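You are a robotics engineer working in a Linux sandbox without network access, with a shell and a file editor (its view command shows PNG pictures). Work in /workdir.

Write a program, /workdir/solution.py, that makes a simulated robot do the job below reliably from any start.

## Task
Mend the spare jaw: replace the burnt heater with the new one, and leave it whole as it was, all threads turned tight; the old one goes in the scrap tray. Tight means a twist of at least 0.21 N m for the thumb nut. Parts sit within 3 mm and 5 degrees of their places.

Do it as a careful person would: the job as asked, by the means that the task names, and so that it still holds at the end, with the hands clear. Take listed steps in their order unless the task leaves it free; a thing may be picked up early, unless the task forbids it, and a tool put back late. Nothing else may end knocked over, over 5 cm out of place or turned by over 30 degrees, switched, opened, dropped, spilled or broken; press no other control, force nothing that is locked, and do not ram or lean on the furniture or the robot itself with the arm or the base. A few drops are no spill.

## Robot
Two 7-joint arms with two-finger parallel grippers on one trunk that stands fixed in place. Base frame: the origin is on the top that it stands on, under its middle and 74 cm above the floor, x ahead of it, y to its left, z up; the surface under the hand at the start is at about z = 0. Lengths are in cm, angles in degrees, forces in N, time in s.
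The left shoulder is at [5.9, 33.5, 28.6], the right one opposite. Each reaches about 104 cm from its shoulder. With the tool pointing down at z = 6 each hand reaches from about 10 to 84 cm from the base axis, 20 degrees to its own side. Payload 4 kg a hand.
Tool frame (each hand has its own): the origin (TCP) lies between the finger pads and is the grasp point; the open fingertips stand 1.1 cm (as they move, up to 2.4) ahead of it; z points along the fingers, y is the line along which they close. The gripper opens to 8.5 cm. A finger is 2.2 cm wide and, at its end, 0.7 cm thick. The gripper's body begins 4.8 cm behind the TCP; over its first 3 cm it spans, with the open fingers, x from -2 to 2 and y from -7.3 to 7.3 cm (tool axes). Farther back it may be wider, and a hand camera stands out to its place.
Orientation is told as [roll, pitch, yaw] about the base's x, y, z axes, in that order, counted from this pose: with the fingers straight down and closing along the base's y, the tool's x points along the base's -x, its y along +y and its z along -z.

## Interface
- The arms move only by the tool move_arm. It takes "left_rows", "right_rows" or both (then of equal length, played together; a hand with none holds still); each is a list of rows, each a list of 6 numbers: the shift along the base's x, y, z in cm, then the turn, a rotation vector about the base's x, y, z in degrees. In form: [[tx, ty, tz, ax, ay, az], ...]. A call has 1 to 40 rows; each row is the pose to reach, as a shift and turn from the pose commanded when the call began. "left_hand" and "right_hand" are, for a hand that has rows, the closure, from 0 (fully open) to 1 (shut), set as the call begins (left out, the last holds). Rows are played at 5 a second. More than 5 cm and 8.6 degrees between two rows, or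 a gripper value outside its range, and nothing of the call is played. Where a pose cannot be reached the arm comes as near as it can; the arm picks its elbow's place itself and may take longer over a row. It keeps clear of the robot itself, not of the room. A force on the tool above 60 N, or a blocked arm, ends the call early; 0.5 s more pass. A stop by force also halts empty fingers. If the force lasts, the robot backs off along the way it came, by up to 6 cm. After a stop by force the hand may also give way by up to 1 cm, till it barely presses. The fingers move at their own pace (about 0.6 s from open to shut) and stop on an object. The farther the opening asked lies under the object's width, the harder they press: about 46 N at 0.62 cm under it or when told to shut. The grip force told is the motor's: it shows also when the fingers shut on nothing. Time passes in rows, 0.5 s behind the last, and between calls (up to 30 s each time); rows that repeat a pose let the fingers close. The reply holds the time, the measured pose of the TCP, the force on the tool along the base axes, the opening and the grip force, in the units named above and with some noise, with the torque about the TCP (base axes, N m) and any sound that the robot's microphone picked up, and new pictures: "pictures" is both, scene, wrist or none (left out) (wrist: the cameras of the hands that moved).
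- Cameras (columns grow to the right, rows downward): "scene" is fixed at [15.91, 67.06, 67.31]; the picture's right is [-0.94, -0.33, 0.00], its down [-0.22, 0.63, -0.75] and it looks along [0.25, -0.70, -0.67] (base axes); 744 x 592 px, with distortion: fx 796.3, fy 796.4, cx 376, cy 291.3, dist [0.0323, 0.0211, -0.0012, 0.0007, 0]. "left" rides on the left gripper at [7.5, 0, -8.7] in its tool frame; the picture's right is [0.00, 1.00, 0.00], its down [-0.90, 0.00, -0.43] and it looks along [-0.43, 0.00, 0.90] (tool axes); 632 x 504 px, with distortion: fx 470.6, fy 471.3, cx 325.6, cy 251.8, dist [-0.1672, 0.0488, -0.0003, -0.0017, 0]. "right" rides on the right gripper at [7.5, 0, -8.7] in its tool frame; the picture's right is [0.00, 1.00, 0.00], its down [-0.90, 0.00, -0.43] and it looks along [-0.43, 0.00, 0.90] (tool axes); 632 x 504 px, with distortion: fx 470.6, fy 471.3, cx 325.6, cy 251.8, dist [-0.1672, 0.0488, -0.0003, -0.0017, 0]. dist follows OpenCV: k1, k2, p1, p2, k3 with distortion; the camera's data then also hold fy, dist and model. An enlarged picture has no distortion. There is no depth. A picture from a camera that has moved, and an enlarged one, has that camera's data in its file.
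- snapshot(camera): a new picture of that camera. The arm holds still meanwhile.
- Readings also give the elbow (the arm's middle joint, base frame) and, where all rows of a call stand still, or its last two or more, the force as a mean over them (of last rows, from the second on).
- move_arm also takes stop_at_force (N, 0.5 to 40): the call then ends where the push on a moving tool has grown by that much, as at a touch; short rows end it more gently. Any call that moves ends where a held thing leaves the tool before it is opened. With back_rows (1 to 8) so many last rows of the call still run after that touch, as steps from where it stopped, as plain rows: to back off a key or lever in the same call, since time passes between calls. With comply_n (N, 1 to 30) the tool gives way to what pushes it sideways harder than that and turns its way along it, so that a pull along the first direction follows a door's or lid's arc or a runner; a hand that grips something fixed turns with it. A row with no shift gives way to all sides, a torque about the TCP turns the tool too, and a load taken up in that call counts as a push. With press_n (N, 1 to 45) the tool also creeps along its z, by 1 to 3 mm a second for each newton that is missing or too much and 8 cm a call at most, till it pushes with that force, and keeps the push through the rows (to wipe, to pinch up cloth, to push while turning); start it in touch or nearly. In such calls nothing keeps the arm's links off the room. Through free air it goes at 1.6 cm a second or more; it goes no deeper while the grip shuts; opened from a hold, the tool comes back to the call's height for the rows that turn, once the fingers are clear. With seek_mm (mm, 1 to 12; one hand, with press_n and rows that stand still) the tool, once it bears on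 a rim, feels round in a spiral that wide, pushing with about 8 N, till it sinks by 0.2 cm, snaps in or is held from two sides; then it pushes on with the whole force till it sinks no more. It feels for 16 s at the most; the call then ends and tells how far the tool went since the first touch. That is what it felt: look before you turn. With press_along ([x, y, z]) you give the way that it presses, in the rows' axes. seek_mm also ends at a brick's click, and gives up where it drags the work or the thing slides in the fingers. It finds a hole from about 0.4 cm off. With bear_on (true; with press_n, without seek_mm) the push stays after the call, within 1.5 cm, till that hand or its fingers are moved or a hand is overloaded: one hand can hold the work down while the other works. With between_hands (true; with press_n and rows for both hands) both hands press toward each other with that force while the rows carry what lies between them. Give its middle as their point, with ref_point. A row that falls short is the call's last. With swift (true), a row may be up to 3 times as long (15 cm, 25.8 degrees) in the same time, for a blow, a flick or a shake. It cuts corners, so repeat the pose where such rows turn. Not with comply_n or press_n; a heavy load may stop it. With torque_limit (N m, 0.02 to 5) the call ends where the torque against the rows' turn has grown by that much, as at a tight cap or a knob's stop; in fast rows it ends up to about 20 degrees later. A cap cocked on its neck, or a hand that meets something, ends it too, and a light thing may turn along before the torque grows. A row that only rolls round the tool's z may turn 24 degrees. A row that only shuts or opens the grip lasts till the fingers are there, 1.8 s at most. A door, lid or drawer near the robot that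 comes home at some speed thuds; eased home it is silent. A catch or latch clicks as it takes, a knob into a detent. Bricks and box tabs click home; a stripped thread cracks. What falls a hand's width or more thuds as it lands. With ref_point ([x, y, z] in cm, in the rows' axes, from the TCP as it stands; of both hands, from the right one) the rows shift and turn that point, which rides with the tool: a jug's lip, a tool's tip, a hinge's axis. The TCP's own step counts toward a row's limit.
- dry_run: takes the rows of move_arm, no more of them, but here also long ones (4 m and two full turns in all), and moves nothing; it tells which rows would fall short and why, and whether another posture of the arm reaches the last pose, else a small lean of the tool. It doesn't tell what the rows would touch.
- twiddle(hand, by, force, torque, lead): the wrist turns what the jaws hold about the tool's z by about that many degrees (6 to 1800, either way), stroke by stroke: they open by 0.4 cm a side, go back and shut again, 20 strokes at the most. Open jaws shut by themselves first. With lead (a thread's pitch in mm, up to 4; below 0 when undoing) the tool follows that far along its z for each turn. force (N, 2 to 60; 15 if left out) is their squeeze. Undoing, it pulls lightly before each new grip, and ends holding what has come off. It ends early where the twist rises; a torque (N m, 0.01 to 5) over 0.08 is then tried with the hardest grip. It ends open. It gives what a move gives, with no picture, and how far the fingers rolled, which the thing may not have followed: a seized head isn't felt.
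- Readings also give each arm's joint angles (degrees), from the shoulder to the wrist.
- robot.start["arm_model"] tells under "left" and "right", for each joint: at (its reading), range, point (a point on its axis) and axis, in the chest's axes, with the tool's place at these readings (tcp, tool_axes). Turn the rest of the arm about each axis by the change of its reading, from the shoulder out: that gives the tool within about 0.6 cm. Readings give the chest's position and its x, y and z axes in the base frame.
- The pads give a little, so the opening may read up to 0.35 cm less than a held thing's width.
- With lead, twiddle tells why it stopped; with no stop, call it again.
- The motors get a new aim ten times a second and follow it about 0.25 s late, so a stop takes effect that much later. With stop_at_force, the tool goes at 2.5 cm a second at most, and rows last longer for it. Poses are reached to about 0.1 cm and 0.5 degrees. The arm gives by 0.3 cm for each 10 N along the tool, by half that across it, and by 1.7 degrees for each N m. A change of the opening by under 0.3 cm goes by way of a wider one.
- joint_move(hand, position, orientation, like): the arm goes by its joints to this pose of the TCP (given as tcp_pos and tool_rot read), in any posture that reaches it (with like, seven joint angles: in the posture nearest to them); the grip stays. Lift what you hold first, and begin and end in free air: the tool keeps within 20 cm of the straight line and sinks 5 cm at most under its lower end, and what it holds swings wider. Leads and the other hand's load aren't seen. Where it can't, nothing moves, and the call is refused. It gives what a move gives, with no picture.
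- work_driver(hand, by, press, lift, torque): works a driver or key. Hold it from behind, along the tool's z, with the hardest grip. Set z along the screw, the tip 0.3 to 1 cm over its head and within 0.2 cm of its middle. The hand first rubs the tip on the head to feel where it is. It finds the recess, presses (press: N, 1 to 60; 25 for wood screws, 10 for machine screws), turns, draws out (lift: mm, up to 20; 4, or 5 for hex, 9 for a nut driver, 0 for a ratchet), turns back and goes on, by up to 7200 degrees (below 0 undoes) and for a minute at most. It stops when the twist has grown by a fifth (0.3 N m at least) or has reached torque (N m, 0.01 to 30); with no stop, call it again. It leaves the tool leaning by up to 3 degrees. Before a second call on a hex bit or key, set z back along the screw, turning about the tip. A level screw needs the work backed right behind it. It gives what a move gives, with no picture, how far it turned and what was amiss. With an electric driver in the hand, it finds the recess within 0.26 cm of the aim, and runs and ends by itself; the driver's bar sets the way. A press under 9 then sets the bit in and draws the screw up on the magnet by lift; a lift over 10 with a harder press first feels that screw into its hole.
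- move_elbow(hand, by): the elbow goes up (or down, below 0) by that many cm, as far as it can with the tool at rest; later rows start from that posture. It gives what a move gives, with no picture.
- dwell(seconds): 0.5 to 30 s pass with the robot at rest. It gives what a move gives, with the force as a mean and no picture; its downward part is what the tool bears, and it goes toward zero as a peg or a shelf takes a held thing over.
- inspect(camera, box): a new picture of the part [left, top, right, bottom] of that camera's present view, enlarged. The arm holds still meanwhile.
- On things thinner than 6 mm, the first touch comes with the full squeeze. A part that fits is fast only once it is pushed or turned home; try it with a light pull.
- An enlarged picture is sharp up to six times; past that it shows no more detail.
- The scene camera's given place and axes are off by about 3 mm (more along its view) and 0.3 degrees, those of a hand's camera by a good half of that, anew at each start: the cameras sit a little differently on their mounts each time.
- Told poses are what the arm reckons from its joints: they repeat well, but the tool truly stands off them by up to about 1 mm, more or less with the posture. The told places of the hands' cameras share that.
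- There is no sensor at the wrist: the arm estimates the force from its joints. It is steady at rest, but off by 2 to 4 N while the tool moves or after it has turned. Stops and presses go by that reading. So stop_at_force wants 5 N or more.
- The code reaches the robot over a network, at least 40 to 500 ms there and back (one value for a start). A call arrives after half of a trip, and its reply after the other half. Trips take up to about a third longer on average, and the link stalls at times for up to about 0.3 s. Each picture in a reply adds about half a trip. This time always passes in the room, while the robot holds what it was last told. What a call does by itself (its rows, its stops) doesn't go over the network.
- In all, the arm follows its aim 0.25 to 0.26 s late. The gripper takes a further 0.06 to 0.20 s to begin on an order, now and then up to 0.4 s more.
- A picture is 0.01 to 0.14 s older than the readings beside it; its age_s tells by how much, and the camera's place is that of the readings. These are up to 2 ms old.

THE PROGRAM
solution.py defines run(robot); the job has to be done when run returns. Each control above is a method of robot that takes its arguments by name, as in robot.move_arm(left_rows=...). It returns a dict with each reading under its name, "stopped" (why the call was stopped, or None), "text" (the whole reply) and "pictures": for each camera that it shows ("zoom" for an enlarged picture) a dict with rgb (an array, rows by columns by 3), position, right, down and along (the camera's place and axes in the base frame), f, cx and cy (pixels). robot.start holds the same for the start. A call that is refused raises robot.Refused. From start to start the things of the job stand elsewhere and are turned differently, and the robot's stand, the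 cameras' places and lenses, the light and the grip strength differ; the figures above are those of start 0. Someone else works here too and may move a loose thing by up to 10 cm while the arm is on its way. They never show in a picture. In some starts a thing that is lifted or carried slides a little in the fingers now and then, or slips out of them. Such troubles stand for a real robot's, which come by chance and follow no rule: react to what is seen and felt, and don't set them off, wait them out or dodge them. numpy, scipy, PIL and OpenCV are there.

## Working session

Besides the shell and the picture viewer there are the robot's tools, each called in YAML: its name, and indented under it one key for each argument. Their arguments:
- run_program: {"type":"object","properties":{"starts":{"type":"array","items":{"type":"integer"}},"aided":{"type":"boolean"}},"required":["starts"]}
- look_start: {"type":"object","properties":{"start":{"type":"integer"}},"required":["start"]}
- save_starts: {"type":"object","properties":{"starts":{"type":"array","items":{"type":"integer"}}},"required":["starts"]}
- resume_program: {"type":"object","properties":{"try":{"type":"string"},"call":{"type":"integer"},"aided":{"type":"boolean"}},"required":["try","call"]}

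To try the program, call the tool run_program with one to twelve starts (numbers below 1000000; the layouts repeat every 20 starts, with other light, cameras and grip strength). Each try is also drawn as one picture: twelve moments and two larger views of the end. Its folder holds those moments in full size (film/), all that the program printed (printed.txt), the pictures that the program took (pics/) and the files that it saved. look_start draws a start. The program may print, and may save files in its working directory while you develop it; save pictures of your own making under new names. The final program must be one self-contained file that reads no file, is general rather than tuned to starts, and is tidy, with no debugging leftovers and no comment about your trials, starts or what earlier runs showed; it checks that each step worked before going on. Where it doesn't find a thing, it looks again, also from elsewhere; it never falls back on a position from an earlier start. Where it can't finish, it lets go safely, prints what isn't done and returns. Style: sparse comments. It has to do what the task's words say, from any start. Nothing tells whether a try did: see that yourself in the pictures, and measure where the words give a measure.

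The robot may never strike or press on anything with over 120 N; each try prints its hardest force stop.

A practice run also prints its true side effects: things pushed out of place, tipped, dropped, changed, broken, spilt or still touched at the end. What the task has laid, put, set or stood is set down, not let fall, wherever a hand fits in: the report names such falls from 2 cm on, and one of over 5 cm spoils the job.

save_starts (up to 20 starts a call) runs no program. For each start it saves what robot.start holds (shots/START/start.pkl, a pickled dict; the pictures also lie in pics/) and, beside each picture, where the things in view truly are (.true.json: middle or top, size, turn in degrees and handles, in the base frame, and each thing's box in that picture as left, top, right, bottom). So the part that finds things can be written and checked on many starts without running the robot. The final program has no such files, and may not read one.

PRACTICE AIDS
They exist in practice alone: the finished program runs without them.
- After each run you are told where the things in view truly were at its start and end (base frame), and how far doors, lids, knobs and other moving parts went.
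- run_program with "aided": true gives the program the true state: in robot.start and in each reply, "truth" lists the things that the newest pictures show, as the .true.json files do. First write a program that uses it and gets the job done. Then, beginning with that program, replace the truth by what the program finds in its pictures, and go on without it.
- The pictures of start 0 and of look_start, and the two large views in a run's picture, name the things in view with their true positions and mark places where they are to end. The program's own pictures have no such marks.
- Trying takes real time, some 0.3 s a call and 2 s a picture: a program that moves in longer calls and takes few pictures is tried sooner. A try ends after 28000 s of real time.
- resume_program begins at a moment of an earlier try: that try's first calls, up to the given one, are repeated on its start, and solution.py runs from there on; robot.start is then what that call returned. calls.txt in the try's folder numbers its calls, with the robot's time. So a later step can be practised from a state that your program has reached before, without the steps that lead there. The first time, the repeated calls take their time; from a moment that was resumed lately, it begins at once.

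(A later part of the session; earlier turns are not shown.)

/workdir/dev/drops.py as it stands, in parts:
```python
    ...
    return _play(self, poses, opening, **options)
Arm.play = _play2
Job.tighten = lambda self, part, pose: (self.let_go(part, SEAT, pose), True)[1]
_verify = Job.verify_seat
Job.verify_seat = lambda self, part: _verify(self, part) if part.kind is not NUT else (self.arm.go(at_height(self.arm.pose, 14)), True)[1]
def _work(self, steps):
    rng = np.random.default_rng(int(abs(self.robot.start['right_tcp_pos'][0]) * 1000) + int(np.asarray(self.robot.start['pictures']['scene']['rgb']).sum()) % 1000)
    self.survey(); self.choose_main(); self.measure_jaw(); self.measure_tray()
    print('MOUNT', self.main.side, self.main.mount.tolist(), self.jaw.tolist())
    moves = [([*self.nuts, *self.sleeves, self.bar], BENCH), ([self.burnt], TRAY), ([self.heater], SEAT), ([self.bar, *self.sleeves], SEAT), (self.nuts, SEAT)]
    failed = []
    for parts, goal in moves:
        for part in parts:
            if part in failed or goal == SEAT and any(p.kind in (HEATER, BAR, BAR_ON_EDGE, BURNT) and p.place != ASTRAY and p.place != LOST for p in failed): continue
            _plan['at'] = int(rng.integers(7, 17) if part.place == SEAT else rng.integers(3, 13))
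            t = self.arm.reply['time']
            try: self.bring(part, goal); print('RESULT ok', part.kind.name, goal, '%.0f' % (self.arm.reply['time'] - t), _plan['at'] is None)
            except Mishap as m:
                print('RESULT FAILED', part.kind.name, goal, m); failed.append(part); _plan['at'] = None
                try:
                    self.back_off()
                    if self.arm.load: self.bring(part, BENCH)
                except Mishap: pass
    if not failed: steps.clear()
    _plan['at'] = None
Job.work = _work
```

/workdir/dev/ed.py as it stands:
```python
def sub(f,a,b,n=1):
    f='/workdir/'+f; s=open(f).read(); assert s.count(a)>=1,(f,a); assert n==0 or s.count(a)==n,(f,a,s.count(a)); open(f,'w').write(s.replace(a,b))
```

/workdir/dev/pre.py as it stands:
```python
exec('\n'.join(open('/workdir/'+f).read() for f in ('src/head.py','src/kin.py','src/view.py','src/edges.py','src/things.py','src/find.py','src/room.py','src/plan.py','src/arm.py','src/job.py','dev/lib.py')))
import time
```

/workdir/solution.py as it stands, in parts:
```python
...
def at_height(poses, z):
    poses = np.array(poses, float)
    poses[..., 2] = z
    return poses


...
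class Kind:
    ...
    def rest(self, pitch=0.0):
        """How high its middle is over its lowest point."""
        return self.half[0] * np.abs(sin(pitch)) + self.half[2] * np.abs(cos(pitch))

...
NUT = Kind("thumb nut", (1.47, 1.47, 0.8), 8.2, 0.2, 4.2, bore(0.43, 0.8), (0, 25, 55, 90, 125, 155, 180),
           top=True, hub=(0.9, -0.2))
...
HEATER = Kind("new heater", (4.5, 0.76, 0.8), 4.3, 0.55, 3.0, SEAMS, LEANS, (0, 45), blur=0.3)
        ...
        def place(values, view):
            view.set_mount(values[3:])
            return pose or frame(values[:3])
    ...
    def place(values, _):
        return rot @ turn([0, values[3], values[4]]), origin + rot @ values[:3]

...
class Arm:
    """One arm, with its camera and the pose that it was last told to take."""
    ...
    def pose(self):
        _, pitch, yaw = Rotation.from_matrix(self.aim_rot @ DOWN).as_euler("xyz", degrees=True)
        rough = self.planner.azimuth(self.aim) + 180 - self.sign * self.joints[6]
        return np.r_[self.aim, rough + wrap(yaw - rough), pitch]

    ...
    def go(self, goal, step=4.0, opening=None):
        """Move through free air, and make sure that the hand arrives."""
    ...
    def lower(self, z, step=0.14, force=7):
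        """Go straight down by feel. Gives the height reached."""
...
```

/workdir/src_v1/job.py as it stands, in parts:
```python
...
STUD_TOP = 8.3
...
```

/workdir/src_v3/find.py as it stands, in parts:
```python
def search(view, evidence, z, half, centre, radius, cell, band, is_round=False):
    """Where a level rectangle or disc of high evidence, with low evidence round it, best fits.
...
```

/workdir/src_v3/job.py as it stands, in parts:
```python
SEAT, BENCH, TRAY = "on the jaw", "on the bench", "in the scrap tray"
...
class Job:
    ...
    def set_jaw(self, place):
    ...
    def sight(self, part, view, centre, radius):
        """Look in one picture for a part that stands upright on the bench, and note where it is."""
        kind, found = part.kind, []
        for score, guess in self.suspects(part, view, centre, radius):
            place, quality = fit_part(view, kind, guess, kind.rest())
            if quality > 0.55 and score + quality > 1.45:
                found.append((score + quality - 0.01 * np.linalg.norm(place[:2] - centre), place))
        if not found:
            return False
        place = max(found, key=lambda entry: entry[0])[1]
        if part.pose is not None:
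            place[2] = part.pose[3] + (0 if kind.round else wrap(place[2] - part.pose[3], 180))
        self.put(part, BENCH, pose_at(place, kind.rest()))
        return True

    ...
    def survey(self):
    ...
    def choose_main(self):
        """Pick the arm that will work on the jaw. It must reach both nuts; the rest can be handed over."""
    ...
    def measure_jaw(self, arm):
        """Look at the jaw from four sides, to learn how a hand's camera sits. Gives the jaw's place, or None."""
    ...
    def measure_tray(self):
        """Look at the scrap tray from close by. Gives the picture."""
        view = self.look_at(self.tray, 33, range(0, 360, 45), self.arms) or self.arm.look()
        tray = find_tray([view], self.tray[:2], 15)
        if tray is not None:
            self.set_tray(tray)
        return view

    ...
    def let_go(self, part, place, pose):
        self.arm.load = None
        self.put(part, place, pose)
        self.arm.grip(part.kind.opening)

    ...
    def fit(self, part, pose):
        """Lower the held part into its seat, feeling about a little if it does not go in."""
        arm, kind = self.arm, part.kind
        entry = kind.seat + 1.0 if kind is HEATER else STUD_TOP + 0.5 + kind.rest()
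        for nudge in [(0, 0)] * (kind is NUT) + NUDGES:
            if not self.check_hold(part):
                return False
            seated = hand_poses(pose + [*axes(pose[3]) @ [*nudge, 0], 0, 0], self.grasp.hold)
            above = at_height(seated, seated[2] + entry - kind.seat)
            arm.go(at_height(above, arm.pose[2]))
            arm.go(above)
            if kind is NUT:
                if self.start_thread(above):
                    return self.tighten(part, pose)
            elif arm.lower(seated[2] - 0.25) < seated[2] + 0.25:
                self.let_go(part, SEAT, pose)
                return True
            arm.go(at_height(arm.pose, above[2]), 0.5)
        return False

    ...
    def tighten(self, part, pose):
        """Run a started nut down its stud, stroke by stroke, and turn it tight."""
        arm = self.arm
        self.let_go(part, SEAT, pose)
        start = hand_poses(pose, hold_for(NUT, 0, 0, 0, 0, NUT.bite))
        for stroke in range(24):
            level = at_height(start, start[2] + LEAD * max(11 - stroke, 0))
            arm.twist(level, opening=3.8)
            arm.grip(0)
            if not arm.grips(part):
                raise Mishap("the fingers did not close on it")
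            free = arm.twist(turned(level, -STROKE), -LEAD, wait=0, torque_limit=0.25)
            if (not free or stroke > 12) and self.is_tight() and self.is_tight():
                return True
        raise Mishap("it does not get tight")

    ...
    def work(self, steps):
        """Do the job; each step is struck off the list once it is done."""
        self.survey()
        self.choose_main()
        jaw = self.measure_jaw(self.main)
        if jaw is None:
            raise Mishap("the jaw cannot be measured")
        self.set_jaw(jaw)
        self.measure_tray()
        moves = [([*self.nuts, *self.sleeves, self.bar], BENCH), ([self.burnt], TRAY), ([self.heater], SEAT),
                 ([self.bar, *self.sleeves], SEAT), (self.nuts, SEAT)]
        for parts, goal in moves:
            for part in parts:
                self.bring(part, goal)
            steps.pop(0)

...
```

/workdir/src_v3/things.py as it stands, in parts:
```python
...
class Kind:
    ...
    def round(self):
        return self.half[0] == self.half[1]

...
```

View /workdir/runs/026_start819/film.png

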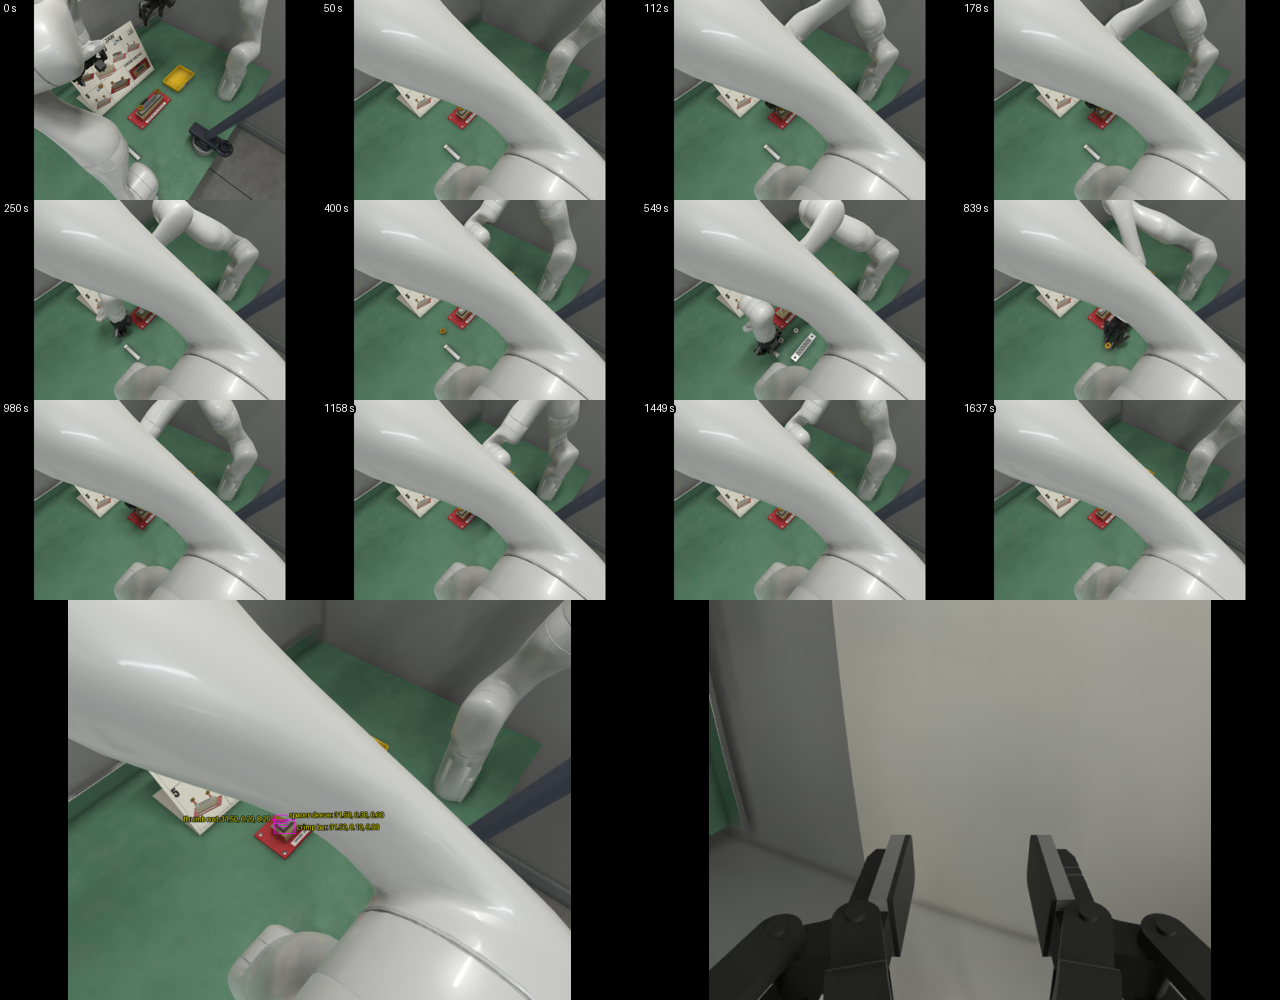

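```bash
cd /workdir && sed -n 664,742p runs/026_start807/log.txt | grep -E "_limit|tw r" | sed -E "s/stopped in row ([0-9]+).*/STOP \1/" | cut -c1-220; for d in runs/026_*; do echo $d $(grep -c "_limit" $d/log.txt) $(grep -c "torque grew" $d/log.txt) $(grep -c " tw " $d/log.txt) $(grep -c "torque asked" $d/log.txt); done
```

```text
#416 t911 mo r 16 {'_limit': 0.25} [31.51, -11.2, 10.62] [-0.1, -0.2, -95.8] F [-2.0, -0.8, 0.1] Mz 0.36 w 2.8 j [23, 24, -22, 123, 15, 36, 28] !! STOP 4
#417 t917 tw r 0 {'by': 45, 'force': 30, 'lead': 1.25, 'torque': 0.33} [31.52, -11.2, 10.6] [-0.1, -0.1, -140.8] F [-0.5, -2.3, -0.2] Mz 0.31 w 4.2 j [33, 23, -10, 123, 6, 35, -8] !! fingers rolled: 45.0 | strokes: 1
#420 t922 mo r 16 {'_limit': 0.25} [31.48, -11.21, 10.55] [0.3, -0.2, -86.1] F [0.0, -0.5, -1.4] Mz 0.19 w 2.88 j [22, 25, -25, 123, 18, 36, 35] !! STOP 3
#421 t928 tw r 0 {'by': 45, 'force': 30, 'lead': 1.25, 'torque': 0.33} [31.48, -11.2, 10.53] [0.3, -0.2, -131.2] F [-0.5, -0.8, 1.2] Mz 0.35 w 4.28 j [31, 23, -12, 123, 9, 35, -1] !! fingers rolled: 45.0 | strokes: 1
#424 t936 mo r 16 {'_limit': 0.25} [31.45, -11.17, 10.48] [0.1, 0.1, 124.2] F [-3.3, -0.6, 1.9] Mz 0.05 w 2.8 j [53, 23, 16, 124, -11, 35, -85] 
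#427 t944 mo r 16 {'_limit': 0.25} [31.49, -11.24, 10.39] [0.0, 0.3, -97.0] F [-3.3, -1.9, -0.9] Mz 0.16 w 2.83 j [22, 24, -23, 123, 16, 35, 26] !! STOP 5
#428 t949 tw r 0 {'by': 45, 'force': 30, 'lead': 1.25, 'torque': 0.33} [31.47, -11.24, 10.39] [-0.1, 0.3, -142.0] F [-0.6, -1.9, 0.0] Mz 0.22 w 4.2 j [32, 23, -10, 124, 7, 34, -10] !! fingers rolled: 45.0 | strokes: 1
#431 t955 mo r 16 {'_limit': 0.25} [31.47, -11.18, 10.4] [-0.4, -0.1, -91.7] F [0.9, -2.2, -0.6] Mz 0.28 w 2.88 j [21, 25, -25, 123, 17, 36, 30] !! STOP 4
#432 t961 tw r 0 {'by': 45, 'force': 30, 'lead': 1.25, 'torque': 0.33} [31.48, -11.2, 10.38] [-0.3, -0.2, -136.7] F [1.6, -1.4, 1.0] Mz 0.25 w 4.28 j [31, 23, -12, 123, 8, 34, -5] !! fingers rolled: 45.0 | strokes: 1
#435 t968 mo r 16 {'_limit': 0.25} [31.44, -11.23, 10.31] [0.1, -0.5, -143.0] F [0.8, -4.2, -0.9] Mz 0.19 w 2.83 j [32, 23, -10, 123, 7, 34, -11] !! STOP 8
#436 t973 tw r 0 {'by': 45, 'force': 30, 'lead': 1.25, 'torque': 0.33} [31.44, -11.2, 10.3] [0.2, -0.3, 172.1] F [-0.3, -1.5, -1.6] Mz 0.06 w 4.23 j [42, 23, 2, 124, -2, 34, -47] !! fingers rolled: 45.0 | strokes: 1
#439 t979 mo r 16 {'_limit': 0.25} [31.52, -11.29, 10.25] [-0.2, 0.0, -71.5] F [1.3, -2.0, 0.6] Mz 0.19 w 2.88 j [17, 26, -30, 123, 22, 36, 46] !! STOP 3
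#440 t985 tw r 0 {'by': 45, 'force': 30, 'lead': 1.25, 'torque': 0.33} [31.52, -11.23, 10.23] [-0.2, 0.0, -116.6] F [1.4, -2.5, 0.4] Mz 0.17 w 4.28 j [26, 24, -18, 123, 12, 34, 10] !! fingers rolled: 45.0 | strokes: 1
#443 t992 mo r 16 {'_limit': 0.25} [31.42, -11.15, 10.13] [0.0, -0.2, 123.8] F [-5.1, 0.8, -0.2] Mz 0.03 w 2.88 j [52, 23, 15, 124, -11, 34, -85] 
#446 t1004 mo r 16 {'_limit': 0.25} [31.45, -11.17, 10.06] [0.2, -0.2, 123.9] F [-3.1, 0.8, -0.2] Mz 0.07 w 2.83 j [52, 23, 15, 124, -11, 34, -85] 
#449 t1013 mo r 16 {'_limit': 0.25} [31.45, -11.24, 10.1] [0.1, -0.3, -161.5] F [-1.7, -3.8, 0.2] Mz 0.07 w 2.8 j [36, 23, -6, 124, 4, 34, -26] !! STOP 10
#450 t1019 tw r 0 {'by': 45, 'force': 30, 'lead': 1.25, 'torque': 0.33} [31.45, -11.2, 10.08] [0.1, -0.3, 153.7] F [1.3, -4.0, -0.7] Mz 0.11 w 4.2 j [45, 23, 7, 124, -5, 34, -61] !! fingers rolled: 45.0 | strokes: 1
#453 t1029 mo r 16 {'_limit': 0.25} [31.48, -11.2, 9.94] [0.1, -0.2, 124.1] F [-1.7, 1.0, 0.7] Mz -0.01 w 2.8 j [52, 23, 15, 124, -11, 34, -85] 
#456 t1036 mo r 16 {'_limit': 0.25} [31.49, -11.24, 9.91] [0.2, 0.1, -71.3] F [-2.3, -1.6, -0.5] Mz 0.21 w 2.83 j [17, 27, -31, 124, 23, 35, 44] !! STOP 3
#457 t1042 tw r 0 {'by': 45, 'force': 30, 'lead': 1.25, 'torque': 0.33} [31.48, -11.24, 9.89] [0.2, 0.1, -116.3] F [-0.2, -2.3, -1.5] Mz 0.35 w 4.23 j [26, 24, -18, 124, 14, 33, 9] !! fingers rolled: 45.0 | strokes: 1
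#460 t1047 mo r 16 {'_limit': 0.25} [31.5, -11.27, 9.95] [-0.3, 0.1, -87.8] F [-0.1, 0.0, 2.4] Mz 0.34 w 2.88 j [20, 26, -27, 123, 20, 35, 32] !! STOP 3
#461 t1052 tw r 0 {'by': 45, 'force': 30, 'lead': 1.25, 'torque': 0.33} [31.48, -11.24, 9.93] [-0.3, -0.2, -132.4] F [-1.0, -1.2, 1.0] Mz 0.03 w 4.23 j [29, 24, -14, 124, 10, 34, -3] !! fingers rolled: 45.0 | strokes: 1
#464 t1060 mo r 16 {'_limit': 0.25} [31.48, -11.19, 9.94] [0.0, 0.0, 124.2] F [-4.6, -1.5, 1.2] Mz -0.06 w 2.83 j [52, 23, 15, 124, -11, 34, -85] 
#465 t1066 tw r 0 {'by': 45, 'force': 30, 'lead': 1.25, 'torque': 0.33} [31.49, -11.19, 9.92] [0.0, 0.0, 79.0] F [0.6, -0.1, 0.0] Mz 0.02 w 4.2 j [62, 24, 28, 125, -20, 35, -120] !! fingers rolled: 45.0 | strokes: 1
#468 t1074 mo r 16 {'_limit': 0.25} [31.5, -11.24, 9.94] [-0.1, -0.2, -81.7] F [-0.9, 0.1, 0.5] Mz 0.4 w 2.88 j [19, 26, -28, 123, 21, 35, 36] !! STOP 3
#469 t1080 tw r 0 {'by': 45, 'force': 30, 'lead': 1.25, 'torque': 0.33} [31.48, -11.24, 9.92] [-0.1, -0.2, -126.5] F [-1.5, -0.6, 0.0] Mz 0.3 w 4.37 j [28, 24, -16, 124, 11, 34, 2] !! fingers rolled: 45.0 | strokes: 1
#472 t1087 mo r 16 {'_limit': 0.25} [31.52, -11.25, 9.92] [0.2, -0.1, 123.7] F [-1.2, -4.6, 1.9] Mz -0.06 w 2.88 j [52, 23, 15, 124, -11, 34, -85] 
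#473 t1093 tw r 0 {'by': 45, 'force': 30, 'lead': 1.25, 'torque': 0.33} [31.5, -11.25, 9.91] [0.2, -0.1, 79.0] F [0.9, -0.2, 0.2] Mz -0.04 w 4.28 j [61, 24, 28, 125, -20, 35, -120] !! fingers rolled: 45.0 | strokes: 1
#476 t1101 mo r 16 {'_limit': 0.25} [31.49, -11.22, 9.97] [-0.2, 0.2, -92.1] F [-0.2, -0.2, -0.3] Mz 0.0 w 2.8 j [21, 26, -26, 123, 19, 35, 28] !! STOP 4
#477 t1113 tw r 0 {'by': 45, 'force': 30, 'lead': 1.25, 'torque': 0.33} [31.5, -11.14, 9.94] [-0.1, 0.3, -107.6] F [-0.2, -0.8, 0.1] Mz -0.05 w 4.2 j [24, 25, -21, 124, 15, 34, 16] !! fingers rolled: 7.0 | strokes: 2 | s
#478 t1120 tw r 0 {'by': 45, 'force': 30, 'lead': 1.25, 'torque': 0.33} [31.53, -11.18, 9.9] [-0.2, 0.3, -152.4] F [-0.9, -0.3, -0.1] Mz 0.05 w 4.28 j [34, 24, -8, 124, 6, 32, -19] !! fingers rolled: 45.0 | strokes: 1
#481 t1124 mo r 16 {'_limit': 0.25} [31.46, -11.18, 9.98] [-0.1, -0.2, -61.6] F [-2.4, 0.6, 0.4] Mz -0.04 w 2.88 j [15, 28, -34, 123, 26, 37, 51] !! STOP 2
#482 t1137 tw r 0 {'by': 45, 'force': 30, 'lead': 1.25, 'torque': 0.33} [31.47, -11.27, 9.93] [0.1, -0.2, -76.4] F [-2.0, -0.6, -1.6] Mz 0.17 w 4.31 j [18, 26, -30, 123, 23, 36, 40] !! fingers rolled: 15.0 | strokes: 2 |
#483 t1149 tw r 0 {'by': 45, 'force': 30, 'lead': 1.25, 'torque': 0.33} [31.46, -11.24, 9.92] [0.1, -0.3, -79.1] F [-0.4, -0.5, -0.8] Mz 0.13 w 4.23 j [19, 26, -29, 123, 22, 35, 38] !! fingers rolled: 1.0 | strokes: 2 | 
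runs/026_start803 25 3 5 4
runs/026_start804 26 10 12 4
runs/026_start805 24 2 4 4
runs/026_start807 30 19 24 5
runs/026_start811 27 14 16 4
runs/026_start819 24 10 12 4
runs/026_start906 25 3 5 4
runs/026_start909 24 2 4 4
runs/026_start910 24 2 4 4
runs/026_start914 30 19 21 4
runs/026_start915 23 21 23 4
runs/026_start918 28 10 15 7
```

```bash
cd /workdir && python - <<'P'
import re,glob
for d in sorted(glob.glob('runs/02[236]_*')):
    try: L=open(d+'/log.txt').read().split('\n')
    except: continue
    seqs=[];cur=None
    for l in L:
        if l.startswith('>> tighten'): cur=[];seqs.append(cur);last=None
        elif l.startswith('>> bring'): cur=None
        elif cur is not None and l.startswith('#'):
            m=re.search(r'\] \[[-0-9.]+, [-0-9.]+, ([-0-9.]+)\] F',l)
            if not m: continue
            y=float(m[1])
            if '_limit' in l: cur.append('%d'%round((last-y)%360) if 'torque grew' in l else '.')
            elif ' tw ' in l:
                r=re.search(r'rolled: ([-0-9.]+)',l)
                cur.append('(%s%s)'%(r[1].replace('.0',''),'T' if 'torque asked' in l else '' if 'strokes: 1' in l and 'stop' not in l else '?'))
            last=y
    for s in seqs: print(d[5:], ' '.join(s))
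P
grep -h " tw " runs/026_*/log.txt | sed -E 's/.*!! //; s/[0-9.]+/N/g' | sort | uniq -c
```

```text
022_start305 . . . . . . . . . . 18 (45) . 1 (1T) (1T)
022_start305 . . . . . . 49 (45) . . . 37 (45) . 128 (0T) (45) 6 (1T) (0T)
022_start313 136 (45) 139 (45) 141 (45) 161 (45) 109 (45) 136 (45) 107 (45) 112 (45) 144 (45) 141 (45) 145 (45) 43 (0T) (1T)
022_start313 147 (45) 137 (45) 136 (45) 122 (45) 115 (45) 151 (45) 116 (45) 122 (45) 123 (45) 129 (45) 127 (45) 89 (1T) (1T)
023_start301 . . . . . . . . . . . 58 (1T) (1T)
023_start301 . . . . . . . . . . . 66 (1T) (0T)
023_start315 138 (45) . . . . . . . . . . 64 (15T) (1T)
023_start315 150 (45) . . . . . . . 153 (45) 128 (45) . 34 (1T) (1T)
023_start604 . . . 105 (45) . . . . . 112 (45) 67 (45) . 11 (0T) (1T)
023_start604 . . . . 92 (45) . . . 50 (45) . . 176 (1T) (1T)
023_start606 . . . . . . . . . . . 72 (1T) (1T)
023_start606 . . . . . . . . . . . 97 (1T) (1T)
023_start607 64 (45) 47 (45) 35 (45) 79 (45) 25 (45) 71 (45) 32 (45) 57 (45) 54 (45) 24 (45) 36 (45) 46 (45) . 36 (45) 26 (45) 16 (45) 32 (45) 30 (45) 84 (45) 118 (45) 52 (1T) (1T)
023_start607 24 (45) . 116 (45) 96 (45) 39 (45) 65 (45) 56 (45) 112 (45) 106 (45) 114 (45) 39 (45) 161 (45) 111 (45) 55 (45) 130 (10T) (25T)
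023_start609 . . 30 (45) . . . 169 (45) . . . . 134 (1T) (1T)
023_start609 . . . . . . . . . . . 74 (1T) (45?) 1 (15T) (1T)
023_start610 . . 156 (45) 32 (45) . . . . . 45 (45) . . 49 (1T) (1T)
023_start610 . . 31 (45) . . . . . . . . 155 (19T) (1T)
023_start611 54 (45) . . 60 (45) 117 (45) 61 (45) 157 (45) 37 (45) 89 (45) 124 (45) 50 (45) . 108 (45) 27 (45) 68 (45) 2 (1T) (1T)
023_start611 66 (45) 124 (45) 29 (45) 99 (45) 38 (45) 67 (45) 60 (45) 76 (45) . 116 (45) 125 (45) 69 (45) 171 (45) 36 (45) 161 (2T) (1T)
023_start612 71 (45) 53 (45) 151 (45) 147 (45) . 90 (45) . 20 (45) 120 (45) 61 (45) 44 (45) . . 128 (10T) (1T)
023_start612 . . . 76 (45) 53 (45) . 130 (45) 90 (45) 39 (45) 162 (45) 39 (45) 47 (45) 85 (45) 64 (45) 65 (1T) (1T)
023_start614 . . . . . . . . . . . 58 (0T) (26T)
023_start614 . . . . . . . . . . . 68 (1T) (19T)
023_start617 . 40 (45) . . . . . . . . . 162 (1T) (19T)
023_start617 . . 90 (45) . 25 (45) . . . . . . . 28 (1T) (1T)
023_start618 . . . . . . . . . . . 63 (1T) (0T)
023_start618 . . . . . . . . . . . 61 (1T) (1T)
026_start803 . . . . . . . . . . . 54 (1T) (1T)
026_start803 28 (45) . . . . . . . . . . . 3 (1T) (1T)
026_start804 22 (45) 175 (45) . . . . 68 (45) . . . . . 24 (1T) (1T)
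026_start804 . . . 115 (45) . . . 109 (45) 81 (45) . 176 (45) 30 (45) 28 (10T) (1T)
026_start805 . . . . . . . . . . . 67 (1T) (1T)
026_start805 . . . . . . . . . . . 66 (1T) (1T)
026_start807 74 (45) 146 (45) . . . . 106 (45) 146 (45) 117 (45) . 119 (45) 130 (15T) (1T)
026_start807 36 (45) 26 (45) . 37 (45) 32 (45) 83 (45) 12 (45) . . 102 (45) . 12 (45) 28 (45) . (45) 22 (45) . (45) 32 (7T) (45) 2 (15T) (1T)
026_start811 128 (45) . 70 (45) . . 171 (45) 23 (45) . 57 (45) 84 (45) . . 132 (10T) (1T)
026_start811 . . 74 (45) . 114 (45) . . . . 46 (45) 79 (45) 56 (45) 28 (45) 63 (37T) (1T)
026_start819 . 176 (45) . 14 (45) . . 105 (45) . . . . 137 (10T) (1T)
026_start819 114 (45) . . . 45 (45) . . 96 (45) . 176 (45) 91 (45) 172 (19T) (1T)
026_start906 . . . . . . . . . . . 71 (1T) (27T)
026_start906 . . . . . . . . . . . 73 (45?) 12 (1T) (0T)
026_start909 . . . . . . . . . . . 108 (28T) (1T)
026_start909 . . . . . . . . . . . 69 (1T) (1T)
026_start910 . . . . . . . . . . . 72 (1T) (1T)
026_start910 . . . . . . . . . . . 135 (0T) (1T)
026_start914 . . 50 (45) . . 61 (45) 74 (45) 63 (45) 136 (45) . . . 24 (45) 46 (28T) (1T)
026_start914 51 (45) . 148 (45) 104 (45) 36 (45) . 61 (45) . 15 (45) . 43 (45) 63 (45) 113 (45) 42 (45) 59 (45) 30 (28T) (19T)
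026_start915 148 (45) . 166 (45) 35 (45) 135 (45) 176 (45) 176 (45) 130 (45) 148 (45) 159 (45) 134 (10T) (1T)
026_start915 135 (45) 158 (45) 76 (45) 159 (45) 166 (45) 62 (45) 116 (45) 167 (45) 173 (45) . 137 (45) 29 (1T) (1T)
026_start918 . . . . . . 40 (45) . . . 41 (45) . 105 (0T) (45) 16 (1T) (45?) 19 (0T) (1T)
026_start918 . . . . 112 (45) . 136 (45) . . 157 (45) . 38 (25T) (45?) 13 (0T) (1T)
     93 fingers rolled: N | strokes: N
     52 fingers rolled: N | strokes: N | stopped: the twist at the wrist rose to the torque asked for
```

```bash
cd /workdir && python - <<'P'
import re,glob,json,numpy as np
for d in sorted(glob.glob('runs/02[236]_*')):
    try: L=open(d+'/log.txt').read().split('\n')
    except: continue
    out=[]; trays=set()
    for l in L:
        m=re.match(r'  = sight (.*?)<on the bench (\[.*?\])> (\[.*?\]) 12.00 -> (\w+)',l)
        if m:
            p,c=np.array(json.loads(m[2])),np.array(json.loads(m[3]))
            if m[4]=='False': out.append('%s NOTSEEN'%m[1])
            elif np.linalg.norm(p[:2]-c)>1.2: out.append('%s moved %.1f to %s'%(m[1],np.linalg.norm(p[:2]-c),p[[0,1,3]].round().tolist()))
        trays|=set(re.findall(r"\('scrap ', (\[.*?\])",l))
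    print(d[5:],out,trays if len(trays)>1 else '')
P
```

```text
022_start305 [] 
022_start313 [] 
023_start301 [] 
023_start315 [] 
023_start604 [] {'[80.0, -3.5, 1.5]', '[79.9, -3.5, 1.5]'}
023_start606 [] 
023_start607 [] 
023_start609 [] 
023_start610 [] 
023_start611 [] 
023_start612 [] 
023_start614 [] {'[80.0, -3.5, 1.5]', '[79.7, -3.5, 1.5]'}
023_start617 [] 
023_start618 ['spacer sleeve moved 4.5 to [13.0, -13.0, 150.0]', 'spacer sleeve moved 1.8 to [11.0, -13.0, 150.0]'] 
026_start803 [] 
026_start804 [] 
026_start805 ['new heater NOTSEEN'] 
026_start807 [] 
026_start811 [] 
026_start819 [] 
026_start906 [] 
026_start909 [] 
026_start910 [] 
026_start914 [] 
026_start915 [] 
026_start918 ['spacer sleeve moved 1.3 to [16.0, -13.0, 150.0]', 'spacer sleeve moved 8.2 to [9.0, -9.0, 150.0]'] 
```

```bash
cd /workdir && python - <<'P'
exec(open('/workdir/dev/ed.py').read())
sub('src/job.py',"""        entry = kind.seat + 1.0 if kind is HEATER else STUD_TOP + 0.5 + kind.rest()
""","""        entry, slack = (kind.seat + 1.0, 0.25) if kind is HEATER else (STUD_TOP + 0.5 + kind.rest(), 0.6)
""")
sub('src/job.py',"elif arm.lower(seated[2] - 0.25) < seated[2] + 0.25:","elif arm.lower(seated[2] - 0.25) < seated[2] + slack:")
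sub('src/job.py',"            arm.go(at_height(arm.pose, above[2]), 0.5)\n        return False","            arm.go(at_height(arm.pose, above[2] + 0.6), 0.5)\n        return False")
sub('src/job.py',"for stroke in range(24):","for stroke in range(36):")
sub('src/job.py',"""            if quality > 0.55 and score + quality > 1.45:
""","""            quality += 0.1 * (part.pose is not None and np.linalg.norm(place[:2] - part.pose[:2]) < 0.5)
            if quality > 0.55 and score + quality > 1.45:
""")
s=open('dev/drops.py').read()
s=s.replace("Arm.play = _play2\nJob.tighten = lambda self, part, pose: (self.let_go(part, SEAT, pose), True)[1]\n_verify = Job.verify_seat\nJob.verify_seat = lambda self, part: _verify(self, part) if part.kind is not NUT else (self.arm.go(at_height(self.arm.pose, 14)), True)[1]\n","_verify = Job.verify_seat\n")
s=s.replace("self.survey(); self.choose_main(); self.measure_jaw(); self.measure_tray()","self.survey(); self.choose_main(); self.set_jaw(self.measure_jaw(self.main)); self.measure_tray()")
s=s.replace("Job.work = _work\n","""_traced = run
def run(robot):
    if 'truth' in robot.start:
        Arm.play, Job.work = _play2, _work
        Job.tighten = lambda self, part, pose: (self.let_go(part, SEAT, pose), True)[1]
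        Job.verify_seat = lambda self, part: _verify(self, part) if part.kind is not NUT else (self.arm.go(at_height(self.arm.pose, 14)), True)[1]
        globals()['PATIENCE'] = 450
    else: globals()['_CAP'] = 1e9
    _traced(robot)
""")
s=s.replace("([self.bar, *self.sleeves], SEAT), (self.nuts, SEAT)]","([self.bar, *self.sleeves], SEAT), (self.nuts[:1], SEAT)]")
open('dev/drops.py','w').write(s)
P
./build.sh dev/trace.py dev/drops.py && cat dev/drops.py | tail -32 && OMP_NUM_THREADS=1 timeout 200 python dev/fake.py 0 && python -c "
import solution"
```

```text
1818 lines
        _plan['at'] -= len(poses)
    return _play(self, poses, opening, **options)
_verify = Job.verify_seat
def _work(self, steps):
    rng = np.random.default_rng(int(abs(self.robot.start['right_tcp_pos'][0]) * 1000) + int(np.asarray(self.robot.start['pictures']['scene']['rgb']).sum()) % 1000)
    self.survey(); self.choose_main(); self.set_jaw(self.measure_jaw(self.main)); self.measure_tray()
    print('MOUNT', self.main.side, self.main.mount.tolist(), self.jaw.tolist())
    moves = [([*self.nuts, *self.sleeves, self.bar], BENCH), ([self.burnt], TRAY), ([self.heater], SEAT), ([self.bar, *self.sleeves], SEAT), (self.nuts[:1], SEAT)]
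    failed = []
    for parts, goal in moves:
        for part in parts:
            if part in failed or goal == SEAT and any(p.kind in (HEATER, BAR, BAR_ON_EDGE, BURNT) and p.place != ASTRAY and p.place != LOST for p in failed): continue
            _plan['at'] = int(rng.integers(7, 17) if part.place == SEAT else rng.integers(3, 13))
            t = self.arm.reply['time']
            try: self.bring(part, goal); print('RESULT ok', part.kind.name, goal, '%.0f' % (self.arm.reply['time'] - t), _plan['at'] is None)
            except Mishap as m:
                print('RESULT FAILED', part.kind.name, goal, m); failed.append(part); _plan['at'] = None
                try:
                    self.back_off()
                    if self.arm.load: self.bring(part, BENCH)
                except Mishap: pass
    if not failed: steps.clear()
    _plan['at'] = None
_traced = run
def run(robot):
    if 'truth' in robot.start:
        Arm.play, Job.work = _play2, _work
        Job.tighten = lambda self, part, pose: (self.let_go(part, SEAT, pose), True)[1]
        Job.verify_seat = lambda self, part: _verify(self, part) if part.kind is not NUT else (self.arm.go(at_height(self.arm.pose, 14)), True)[1]
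        globals()['PATIENCE'] = 450
    else: globals()['_CAP'] = 1e9
    _traced(robot)
0 The jaw is mended. | CPU 28 | []
    sim 784 cpu 27 swings 7 picks 12 fall 0.0 UP costs r4 r14 r8 r16 r10 r8 r6 r12 r11 r16 r14 r14 r11 r7 r8 r3 r7 r4 r3 r1 r4 r2 r7 r5 r8 r5
```

run_program:
  starts: [721,714,725,727,730,732,737,738,722]
  aided: true

```text
start 721: the program ran to its end; ended at 1900 s after 747 calls; force stops 0; side effects: none; picture: runs/027_start721/film.png
truly, at the start (base frame, cm): new heater middle [18.2, 18.8, 0.8], turned 85.0 degrees; crimp bar middle [26.5, 5.0, 5.0], turned -90.0 degrees; spacer sleeve middle [26.5, 11.2, 6.6], turned -90.0 degrees; spacer sleeve middle [26.5, -1.2, 6.6], turned -90.0 degrees; thumb nut middle [26.5, 11.2, 8.2], turned -90.0 degrees; thumb nut middle [26.5, -1.2, 8.2], turned -90.0 degrees; scrap top [26.5, -20.0, 0.5], turned -90.0 degrees; leaflet middle [47.9, 14.5, 13.3], turned -104.0 degrees; scrap tray middle [26.5, -20.0, 1.5], turned -90.0 degrees
truly, at the end (base frame, cm): new heater middle [25.4, -22.8, 1.3], turned -112.0 degrees; crimp bar middle [19.0, 16.1, 1.3], turned -137.0 degrees; spacer sleeve middle [7.0, 19.6, 0.8], turned -21.0 degrees; spacer sleeve middle [36.9, -18.0, 0.8], turned -120.0 degrees; thumb nut middle [29.0, 22.0, 0.8], turned 166.0 degrees; thumb nut middle [16.8, 1.9, 0.8], turned -30.0 degrees; burnt heater middle [27.4, -16.4, 1.3], turned -29.0 degrees; scrap top [26.6, -19.7, 0.5], turned -91.0 degrees; scrap tray middle [26.6, -19.7, 1.5], turned -91.0 degrees; leaflet middle [48.1, 14.5, 13.3], turned -104.0 degrees
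RuntimeError: CAP | CPU 600 | ['thumb nut: INJECTED', 'thumb nut: INJECTED', 'spacer sleeve: INJECTED', 'crimp bar: INJECTED']

start 714: the program ran to its end; ended at 1804 s after 865 calls; force stops 0; side effects: none; picture: runs/027_start714/film.png
truly, at the start (base frame, cm): new heater middle [31.2, 4.6, 0.8], turned 96.0 degrees; crimp bar middle [55.0, -3.5, 5.0], turned 0.0 degrees; spacer sleeve middle [48.8, -3.5, 6.6], turned 0.0 degrees; spacer sleeve middle [61.2, -3.5, 6.6], turned 0.0 degrees; thumb nut middle [48.8, -3.5, 8.2], turned 0.0 degrees; thumb nut middle [61.2, -3.5, 8.2], turned 0.0 degrees; scrap top [80.0, -3.5, 0.5], turned 0.0 degrees; leaflet middle [67.1, 24.0, 13.3], turned -14.0 degrees
truly, at the end (base frame, cm): new heater middle [55.0, -3.5, 4.3], turned 0.0 degrees; crimp bar middle [55.0, -3.5, 5.0], turned 0.0 degrees; spacer sleeve middle [48.7, -3.5, 6.6], turned -172.0 degrees; spacer sleeve middle [61.2, -3.4, 6.6], turned -3.0 degrees; thumb nut middle [48.8, -3.5, 8.9], turned 7.0 degrees; thumb nut middle [43.0, -16.0, 0.8], turned 82.0 degrees; burnt heater middle [80.0, -3.4, 1.3], turned 0.0 degrees; scrap top [80.0, -3.5, 0.5], turned 0.0 degrees
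The jaw is mended. | CPU 466 | ['thumb nut: INJECTED', 'thumb nut: INJECTED', 'spacer sleeve: INJECTED', 'spacer sleeve: INJECTED']

start 725: the program ran to its end; ended at 1901 s after 880 calls; force stops 0; side effects: sj bar is still touched; picture: runs/027_start725/film.png
truly, at the start (base frame, cm): new heater middle [3.8, 9.8, 0.8], turned 139.0 degrees; crimp bar middle [21.5, 0.0, 5.0], turned -90.0 degrees; spacer sleeve middle [21.5, 6.2, 6.6], turned -90.0 degrees; spacer sleeve middle [21.5, -6.2, 6.6], turned -90.0 degrees; thumb nut middle [21.5, 6.2, 8.2], turned -90.0 degrees; thumb nut middle [21.5, -6.2, 8.2], turned -90.0 degrees; scrap top [21.5, -25.0, 0.5], turned -90.0 degrees; leaflet middle [48.6, 3.3, 13.3], turned -87.0 degrees; scrap tray middle [21.5, -25.0, 1.5], turned -90.0 degrees
truly, at the end (base frame, cm): new heater middle [21.5, 0.0, 4.3], turned -90.0 degrees; crimp bar middle [2.9, -14.0, 1.0], turned -135.0 degrees; spacer sleeve middle [11.0, -14.1, 1.1], turned 45.0 degrees; spacer sleeve middle [31.0, 10.0, 0.8], turned 60.0 degrees; thumb nut middle [31.1, 4.0, 0.8], turned 55.0 degrees; thumb nut middle [33.0, -20.0, 0.8], turned 87.0 degrees; burnt heater middle [21.4, -25.1, 1.3], turned -90.0 degrees; scrap top [21.5, -25.0, 0.5], turned -90.0 degrees; scrap tray middle [21.5, -25.0, 1.5], turned -90.0 degrees
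RuntimeError: CAP | CPU 557 | ['thumb nut: INJECTED', 'thumb nut: INJECTED', 'spacer sleeve: INJECTED', 'spacer sleeve: INJECTED']

start 727: the program ran to its end; ended at 1865 s after 812 calls; force stops 0; side effects: none; picture: runs/027_start727/film.png
truly, at the start (base frame, cm): new heater middle [24.2, 20.2, 0.8], turned 47.0 degrees; crimp bar middle [31.5, -5.0, 5.0], turned -90.0 degrees; spacer sleeve middle [31.5, 1.2, 6.6], turned -90.0 degrees; spacer sleeve middle [31.5, -11.2, 6.6], turned -90.0 degrees; thumb nut middle [31.5, 1.2, 8.2], turned -90.0 degrees; thumb nut middle [31.5, -11.2, 8.2], turned -90.0 degrees; scrap top [31.5, -30.0, 0.5], turned -90.0 degrees; leaflet middle [54.4, 7.8, 13.3], turned -92.0 degrees; scrap tray middle [31.5, -30.0, 1.5], turned -90.0 degrees
truly, at the end (base frame, cm): crimp bar middle [31.6, -5.0, 5.0], turned -90.0 degrees; spacer sleeve middle [31.6, 1.2, 6.6], turned 180.0 degrees; spacer sleeve middle [31.6, -11.2, 6.6], turned -70.0 degrees; thumb nut middle [31.5, 1.2, 8.9], turned -130.0 degrees; thumb nut middle [20.5, 0.8, 0.8], turned -30.0 degrees; burnt heater middle [31.6, -30.1, 1.3], turned -90.0 degrees; scrap top [31.5, -30.5, 0.5], turned -90.0 degrees
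The jaw is mended. | CPU 393 | ['thumb nut: INJECTED', 'spacer sleeve: INJECTED', 'spacer sleeve: INJECTED', 'crimp bar: INJECTED']

start 730: the program ran to its end; ended at 1901 s after 774 calls; force stops 0; side effects: none; picture: runs/027_start730/film.png
truly, at the start (base frame, cm): new heater middle [14.5, 24.7, 0.8], turned 93.0 degrees; crimp bar middle [26.5, 10.0, 5.0], turned -90.0 degrees; spacer sleeve middle [26.5, 16.2, 6.6], turned -90.0 degrees; thumb nut middle [26.5, 16.2, 8.2], turned -90.0 degrees; thumb nut middle [26.5, 3.8, 8.2], turned -90.0 degrees; scrap top [26.5, -15.0, 0.5], turned -90.0 degrees; leaflet middle [53.8, -0.1, 13.3], turned -87.0 degrees; scrap tray middle [26.5, -15.0, 1.5], turned -90.0 degrees
truly, at the end (base frame, cm): crimp bar middle [26.5, 10.0, 5.0], turned -90.0 degrees; spacer sleeve middle [26.6, 16.2, 6.6], turned 174.0 degrees; spacer sleeve middle [26.5, 3.8, 6.6], turned 0.0 degrees; thumb nut middle [9.6, 17.7, 1.5], turned 88.0 degrees; thumb nut middle [14.9, 7.9, 0.8], turned 90.0 degrees; burnt heater middle [26.4, -15.0, 1.3], turned -90.0 degrees; scrap top [26.5, -15.0, 0.5], turned -90.0 degrees; leaflet middle [53.8, -0.1, 13.3], turned -87.0 degrees; scrap tray middle [26.5, -15.0, 1.5], turned -90.0 degrees
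RuntimeError: CAP | CPU 451 | ['thumb nut: INJECTED', 'thumb nut: INJECTED', 'spacer sleeve: INJECTED', 'spacer sleeve: INJECTED']

start 732: the program ran to its end; ended at 1900 s after 786 calls; force stops 0; side effects: none; picture: runs/027_start732/film.png
truly, at the start (base frame, cm): new heater middle [23.8, 24.6, 0.8], turned -90.0 degrees; crimp bar middle [26.5, 5.0, 5.0], turned -90.0 degrees; spacer sleeve middle [26.5, 11.2, 6.6], turned -90.0 degrees; spacer sleeve middle [26.5, -1.2, 6.6], turned -90.0 degrees; thumb nut middle [26.5, 11.2, 8.2], turned -90.0 degrees; thumb nut middle [26.5, -1.2, 8.2], turned -90.0 degrees; scrap top [26.5, -20.0, 0.5], turned -90.0 degrees; leaflet middle [57.0, 9.2, 13.3], turned -83.0 degrees; scrap tray middle [26.5, -20.0, 1.5], turned -90.0 degrees
truly, at the end (base frame, cm): new heater middle [26.5, 5.0, 4.3], turned 90.0 degrees; crimp bar middle [46.5, 7.0, 1.0], turned -83.0 degrees; spacer sleeve middle [26.6, 11.2, 4.8], turned -86.0 degrees; spacer sleeve middle [26.5, -1.2, 4.8], turned -31.0 degrees; thumb nut middle [15.0, 12.1, 0.8], turned -69.0 degrees; thumb nut middle [39.0, -12.0, 0.8], turned 150.0 degrees; burnt heater middle [26.6, -20.1, 1.3], turned -90.0 degrees; scrap top [26.5, -20.0, 0.5], turned -90.0 degrees; scrap tray middle [26.5, -20.0, 1.5], turned -90.0 degrees; leaflet middle [57.8, 9.3, 13.3], turned -83.0 degrees
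RuntimeError: CAP | CPU 532 | ['thumb nut: INJECTED', 'thumb nut: INJECTED', 'spacer sleeve: INJECTED', 'spacer sleeve: INJECTED']

start 737: the program ran to its end; ended at 1604 s after 781 calls; force stops 0; side effects: none; picture: runs/027_start737/film.png
truly, at the start (base frame, cm): new heater middle [20.7, 22.9, 0.8], turned 26.0 degrees; crimp bar middle [21.5, -10.0, 5.0], turned -90.0 degrees; spacer sleeve middle [21.5, -3.8, 6.6], turned -90.0 degrees; spacer sleeve middle [21.5, -16.2, 6.6], turned -90.0 degrees; thumb nut middle [21.5, -3.8, 8.2], turned -90.0 degrees; thumb nut middle [21.5, -16.2, 8.2], turned -90.0 degrees; leaflet middle [47.5, -19.3, 13.3], turned -109.0 degrees; scrap tray middle [21.5, -35.0, 1.5], turned -90.0 degrees
truly, at the end (base frame, cm): crimp bar middle [21.6, -10.1, 5.0], turned 90.0 degrees; spacer sleeve middle [21.6, -3.8, 6.6], turned -169.0 degrees; spacer sleeve middle [21.5, -16.3, 6.6], turned -118.0 degrees; thumb nut middle [21.5, -3.8, 8.9], turned -162.0 degrees; thumb nut middle [33.0, 0.0, 0.8], turned 51.0 degrees; burnt heater middle [21.6, -35.1, 1.3], turned -90.0 degrees; scrap top [21.5, -35.1, 0.5], turned -90.0 degrees
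The jaw is mended. | CPU 437 | ['thumb nut: INJECTED', 'spacer sleeve: INJECTED', 'spacer sleeve: INJECTED', 'crimp bar: INJECTED']

start 738: the program ran to its end; ended at 1900 s after 681 calls; force stops 0; side effects: sj sleeve0 is still touched; picture: runs/027_start738/film.png
truly, at the start (base frame, cm): new heater middle [21.9, 27.0, 0.8], turned -29.0 degrees; crimp bar middle [26.5, -5.0, 5.0], turned -90.0 degrees; spacer sleeve middle [26.5, 1.2, 6.6], turned -90.0 degrees; spacer sleeve middle [26.5, -11.2, 6.6], turned -90.0 degrees; thumb nut middle [26.5, 1.2, 8.2], turned -90.0 degrees; thumb nut middle [26.5, -11.2, 8.2], turned -90.0 degrees; scrap top [26.5, -30.0, 0.5], turned -90.0 degrees; leaflet middle [48.4, 0.1, 13.3], turned -89.0 degrees; scrap tray middle [26.5, -30.0, 1.5], turned -90.0 degrees
truly, at the end (base frame, cm): crimp bar middle [14.9, -31.6, 1.5], turned -90.0 degrees; spacer sleeve middle [15.0, -22.1, 0.8], turned 91.0 degrees; spacer sleeve middle [9.0, -12.1, 0.8], turned -31.0 degrees; thumb nut middle [15.0, -8.0, 0.8], turned -12.0 degrees; burnt heater middle [26.4, -30.3, 1.3], turned 90.0 degrees; scrap top [26.5, -30.0, 0.5], turned -90.0 degrees; scrap tray middle [26.5, -30.0, 1.5], turned -90.0 degrees; leaflet middle [48.5, 0.1, 13.3], turned -89.0 degrees
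RuntimeError: CAP | CPU 480 | ['spacer sleeve: INJECTED', 'spacer sleeve: INJECTED', 'crimp bar: INJECTED', 'crimp bar: no way to take it was found']

start 722: the program ran to its end; ended at 1852 s after 859 calls; force stops 0; side effects: none; picture: runs/027_start722/film.png
truly, at the start (base frame, cm): new heater middle [32.3, 16.9, 0.8], turned -34.0 degrees; crimp bar middle [31.5, 0.0, 5.0], turned -90.0 degrees; spacer sleeve middle [31.5, 6.2, 6.6], turned -90.0 degrees; spacer sleeve middle [31.5, -6.2, 6.6], turned -90.0 degrees; thumb nut middle [31.5, 6.2, 8.2], turned -90.0 degrees; thumb nut middle [31.5, -6.2, 8.2], turned -90.0 degrees; scrap top [31.5, -25.0, 0.5], turned -90.0 degrees; leaflet middle [58.2, -12.6, 13.3], turned -89.0 degrees; scrap tray middle [31.5, -25.0, 1.5], turned -90.0 degrees
truly, at the end (base frame, cm): crimp bar middle [31.5, 0.0, 5.0], turned 90.0 degrees; spacer sleeve middle [31.5, 6.2, 6.6], turned -51.0 degrees; spacer sleeve middle [31.4, -6.2, 6.6], turned 80.0 degrees; thumb nut middle [31.5, 6.2, 8.9], turned 152.0 degrees; thumb nut middle [19.1, -8.1, 0.8], turned 52.0 degrees; burnt heater middle [31.5, -24.9, 1.3], turned -90.0 degrees; scrap top [31.5, -25.0, 0.5], turned -90.0 degrees
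The jaw is mended. | CPU 397 | ['thumb nut: INJECTED', 'spacer sleeve: INJECTED', 'spacer sleeve: INJECTED', 'spacer sleeve: it left the fingers']
```

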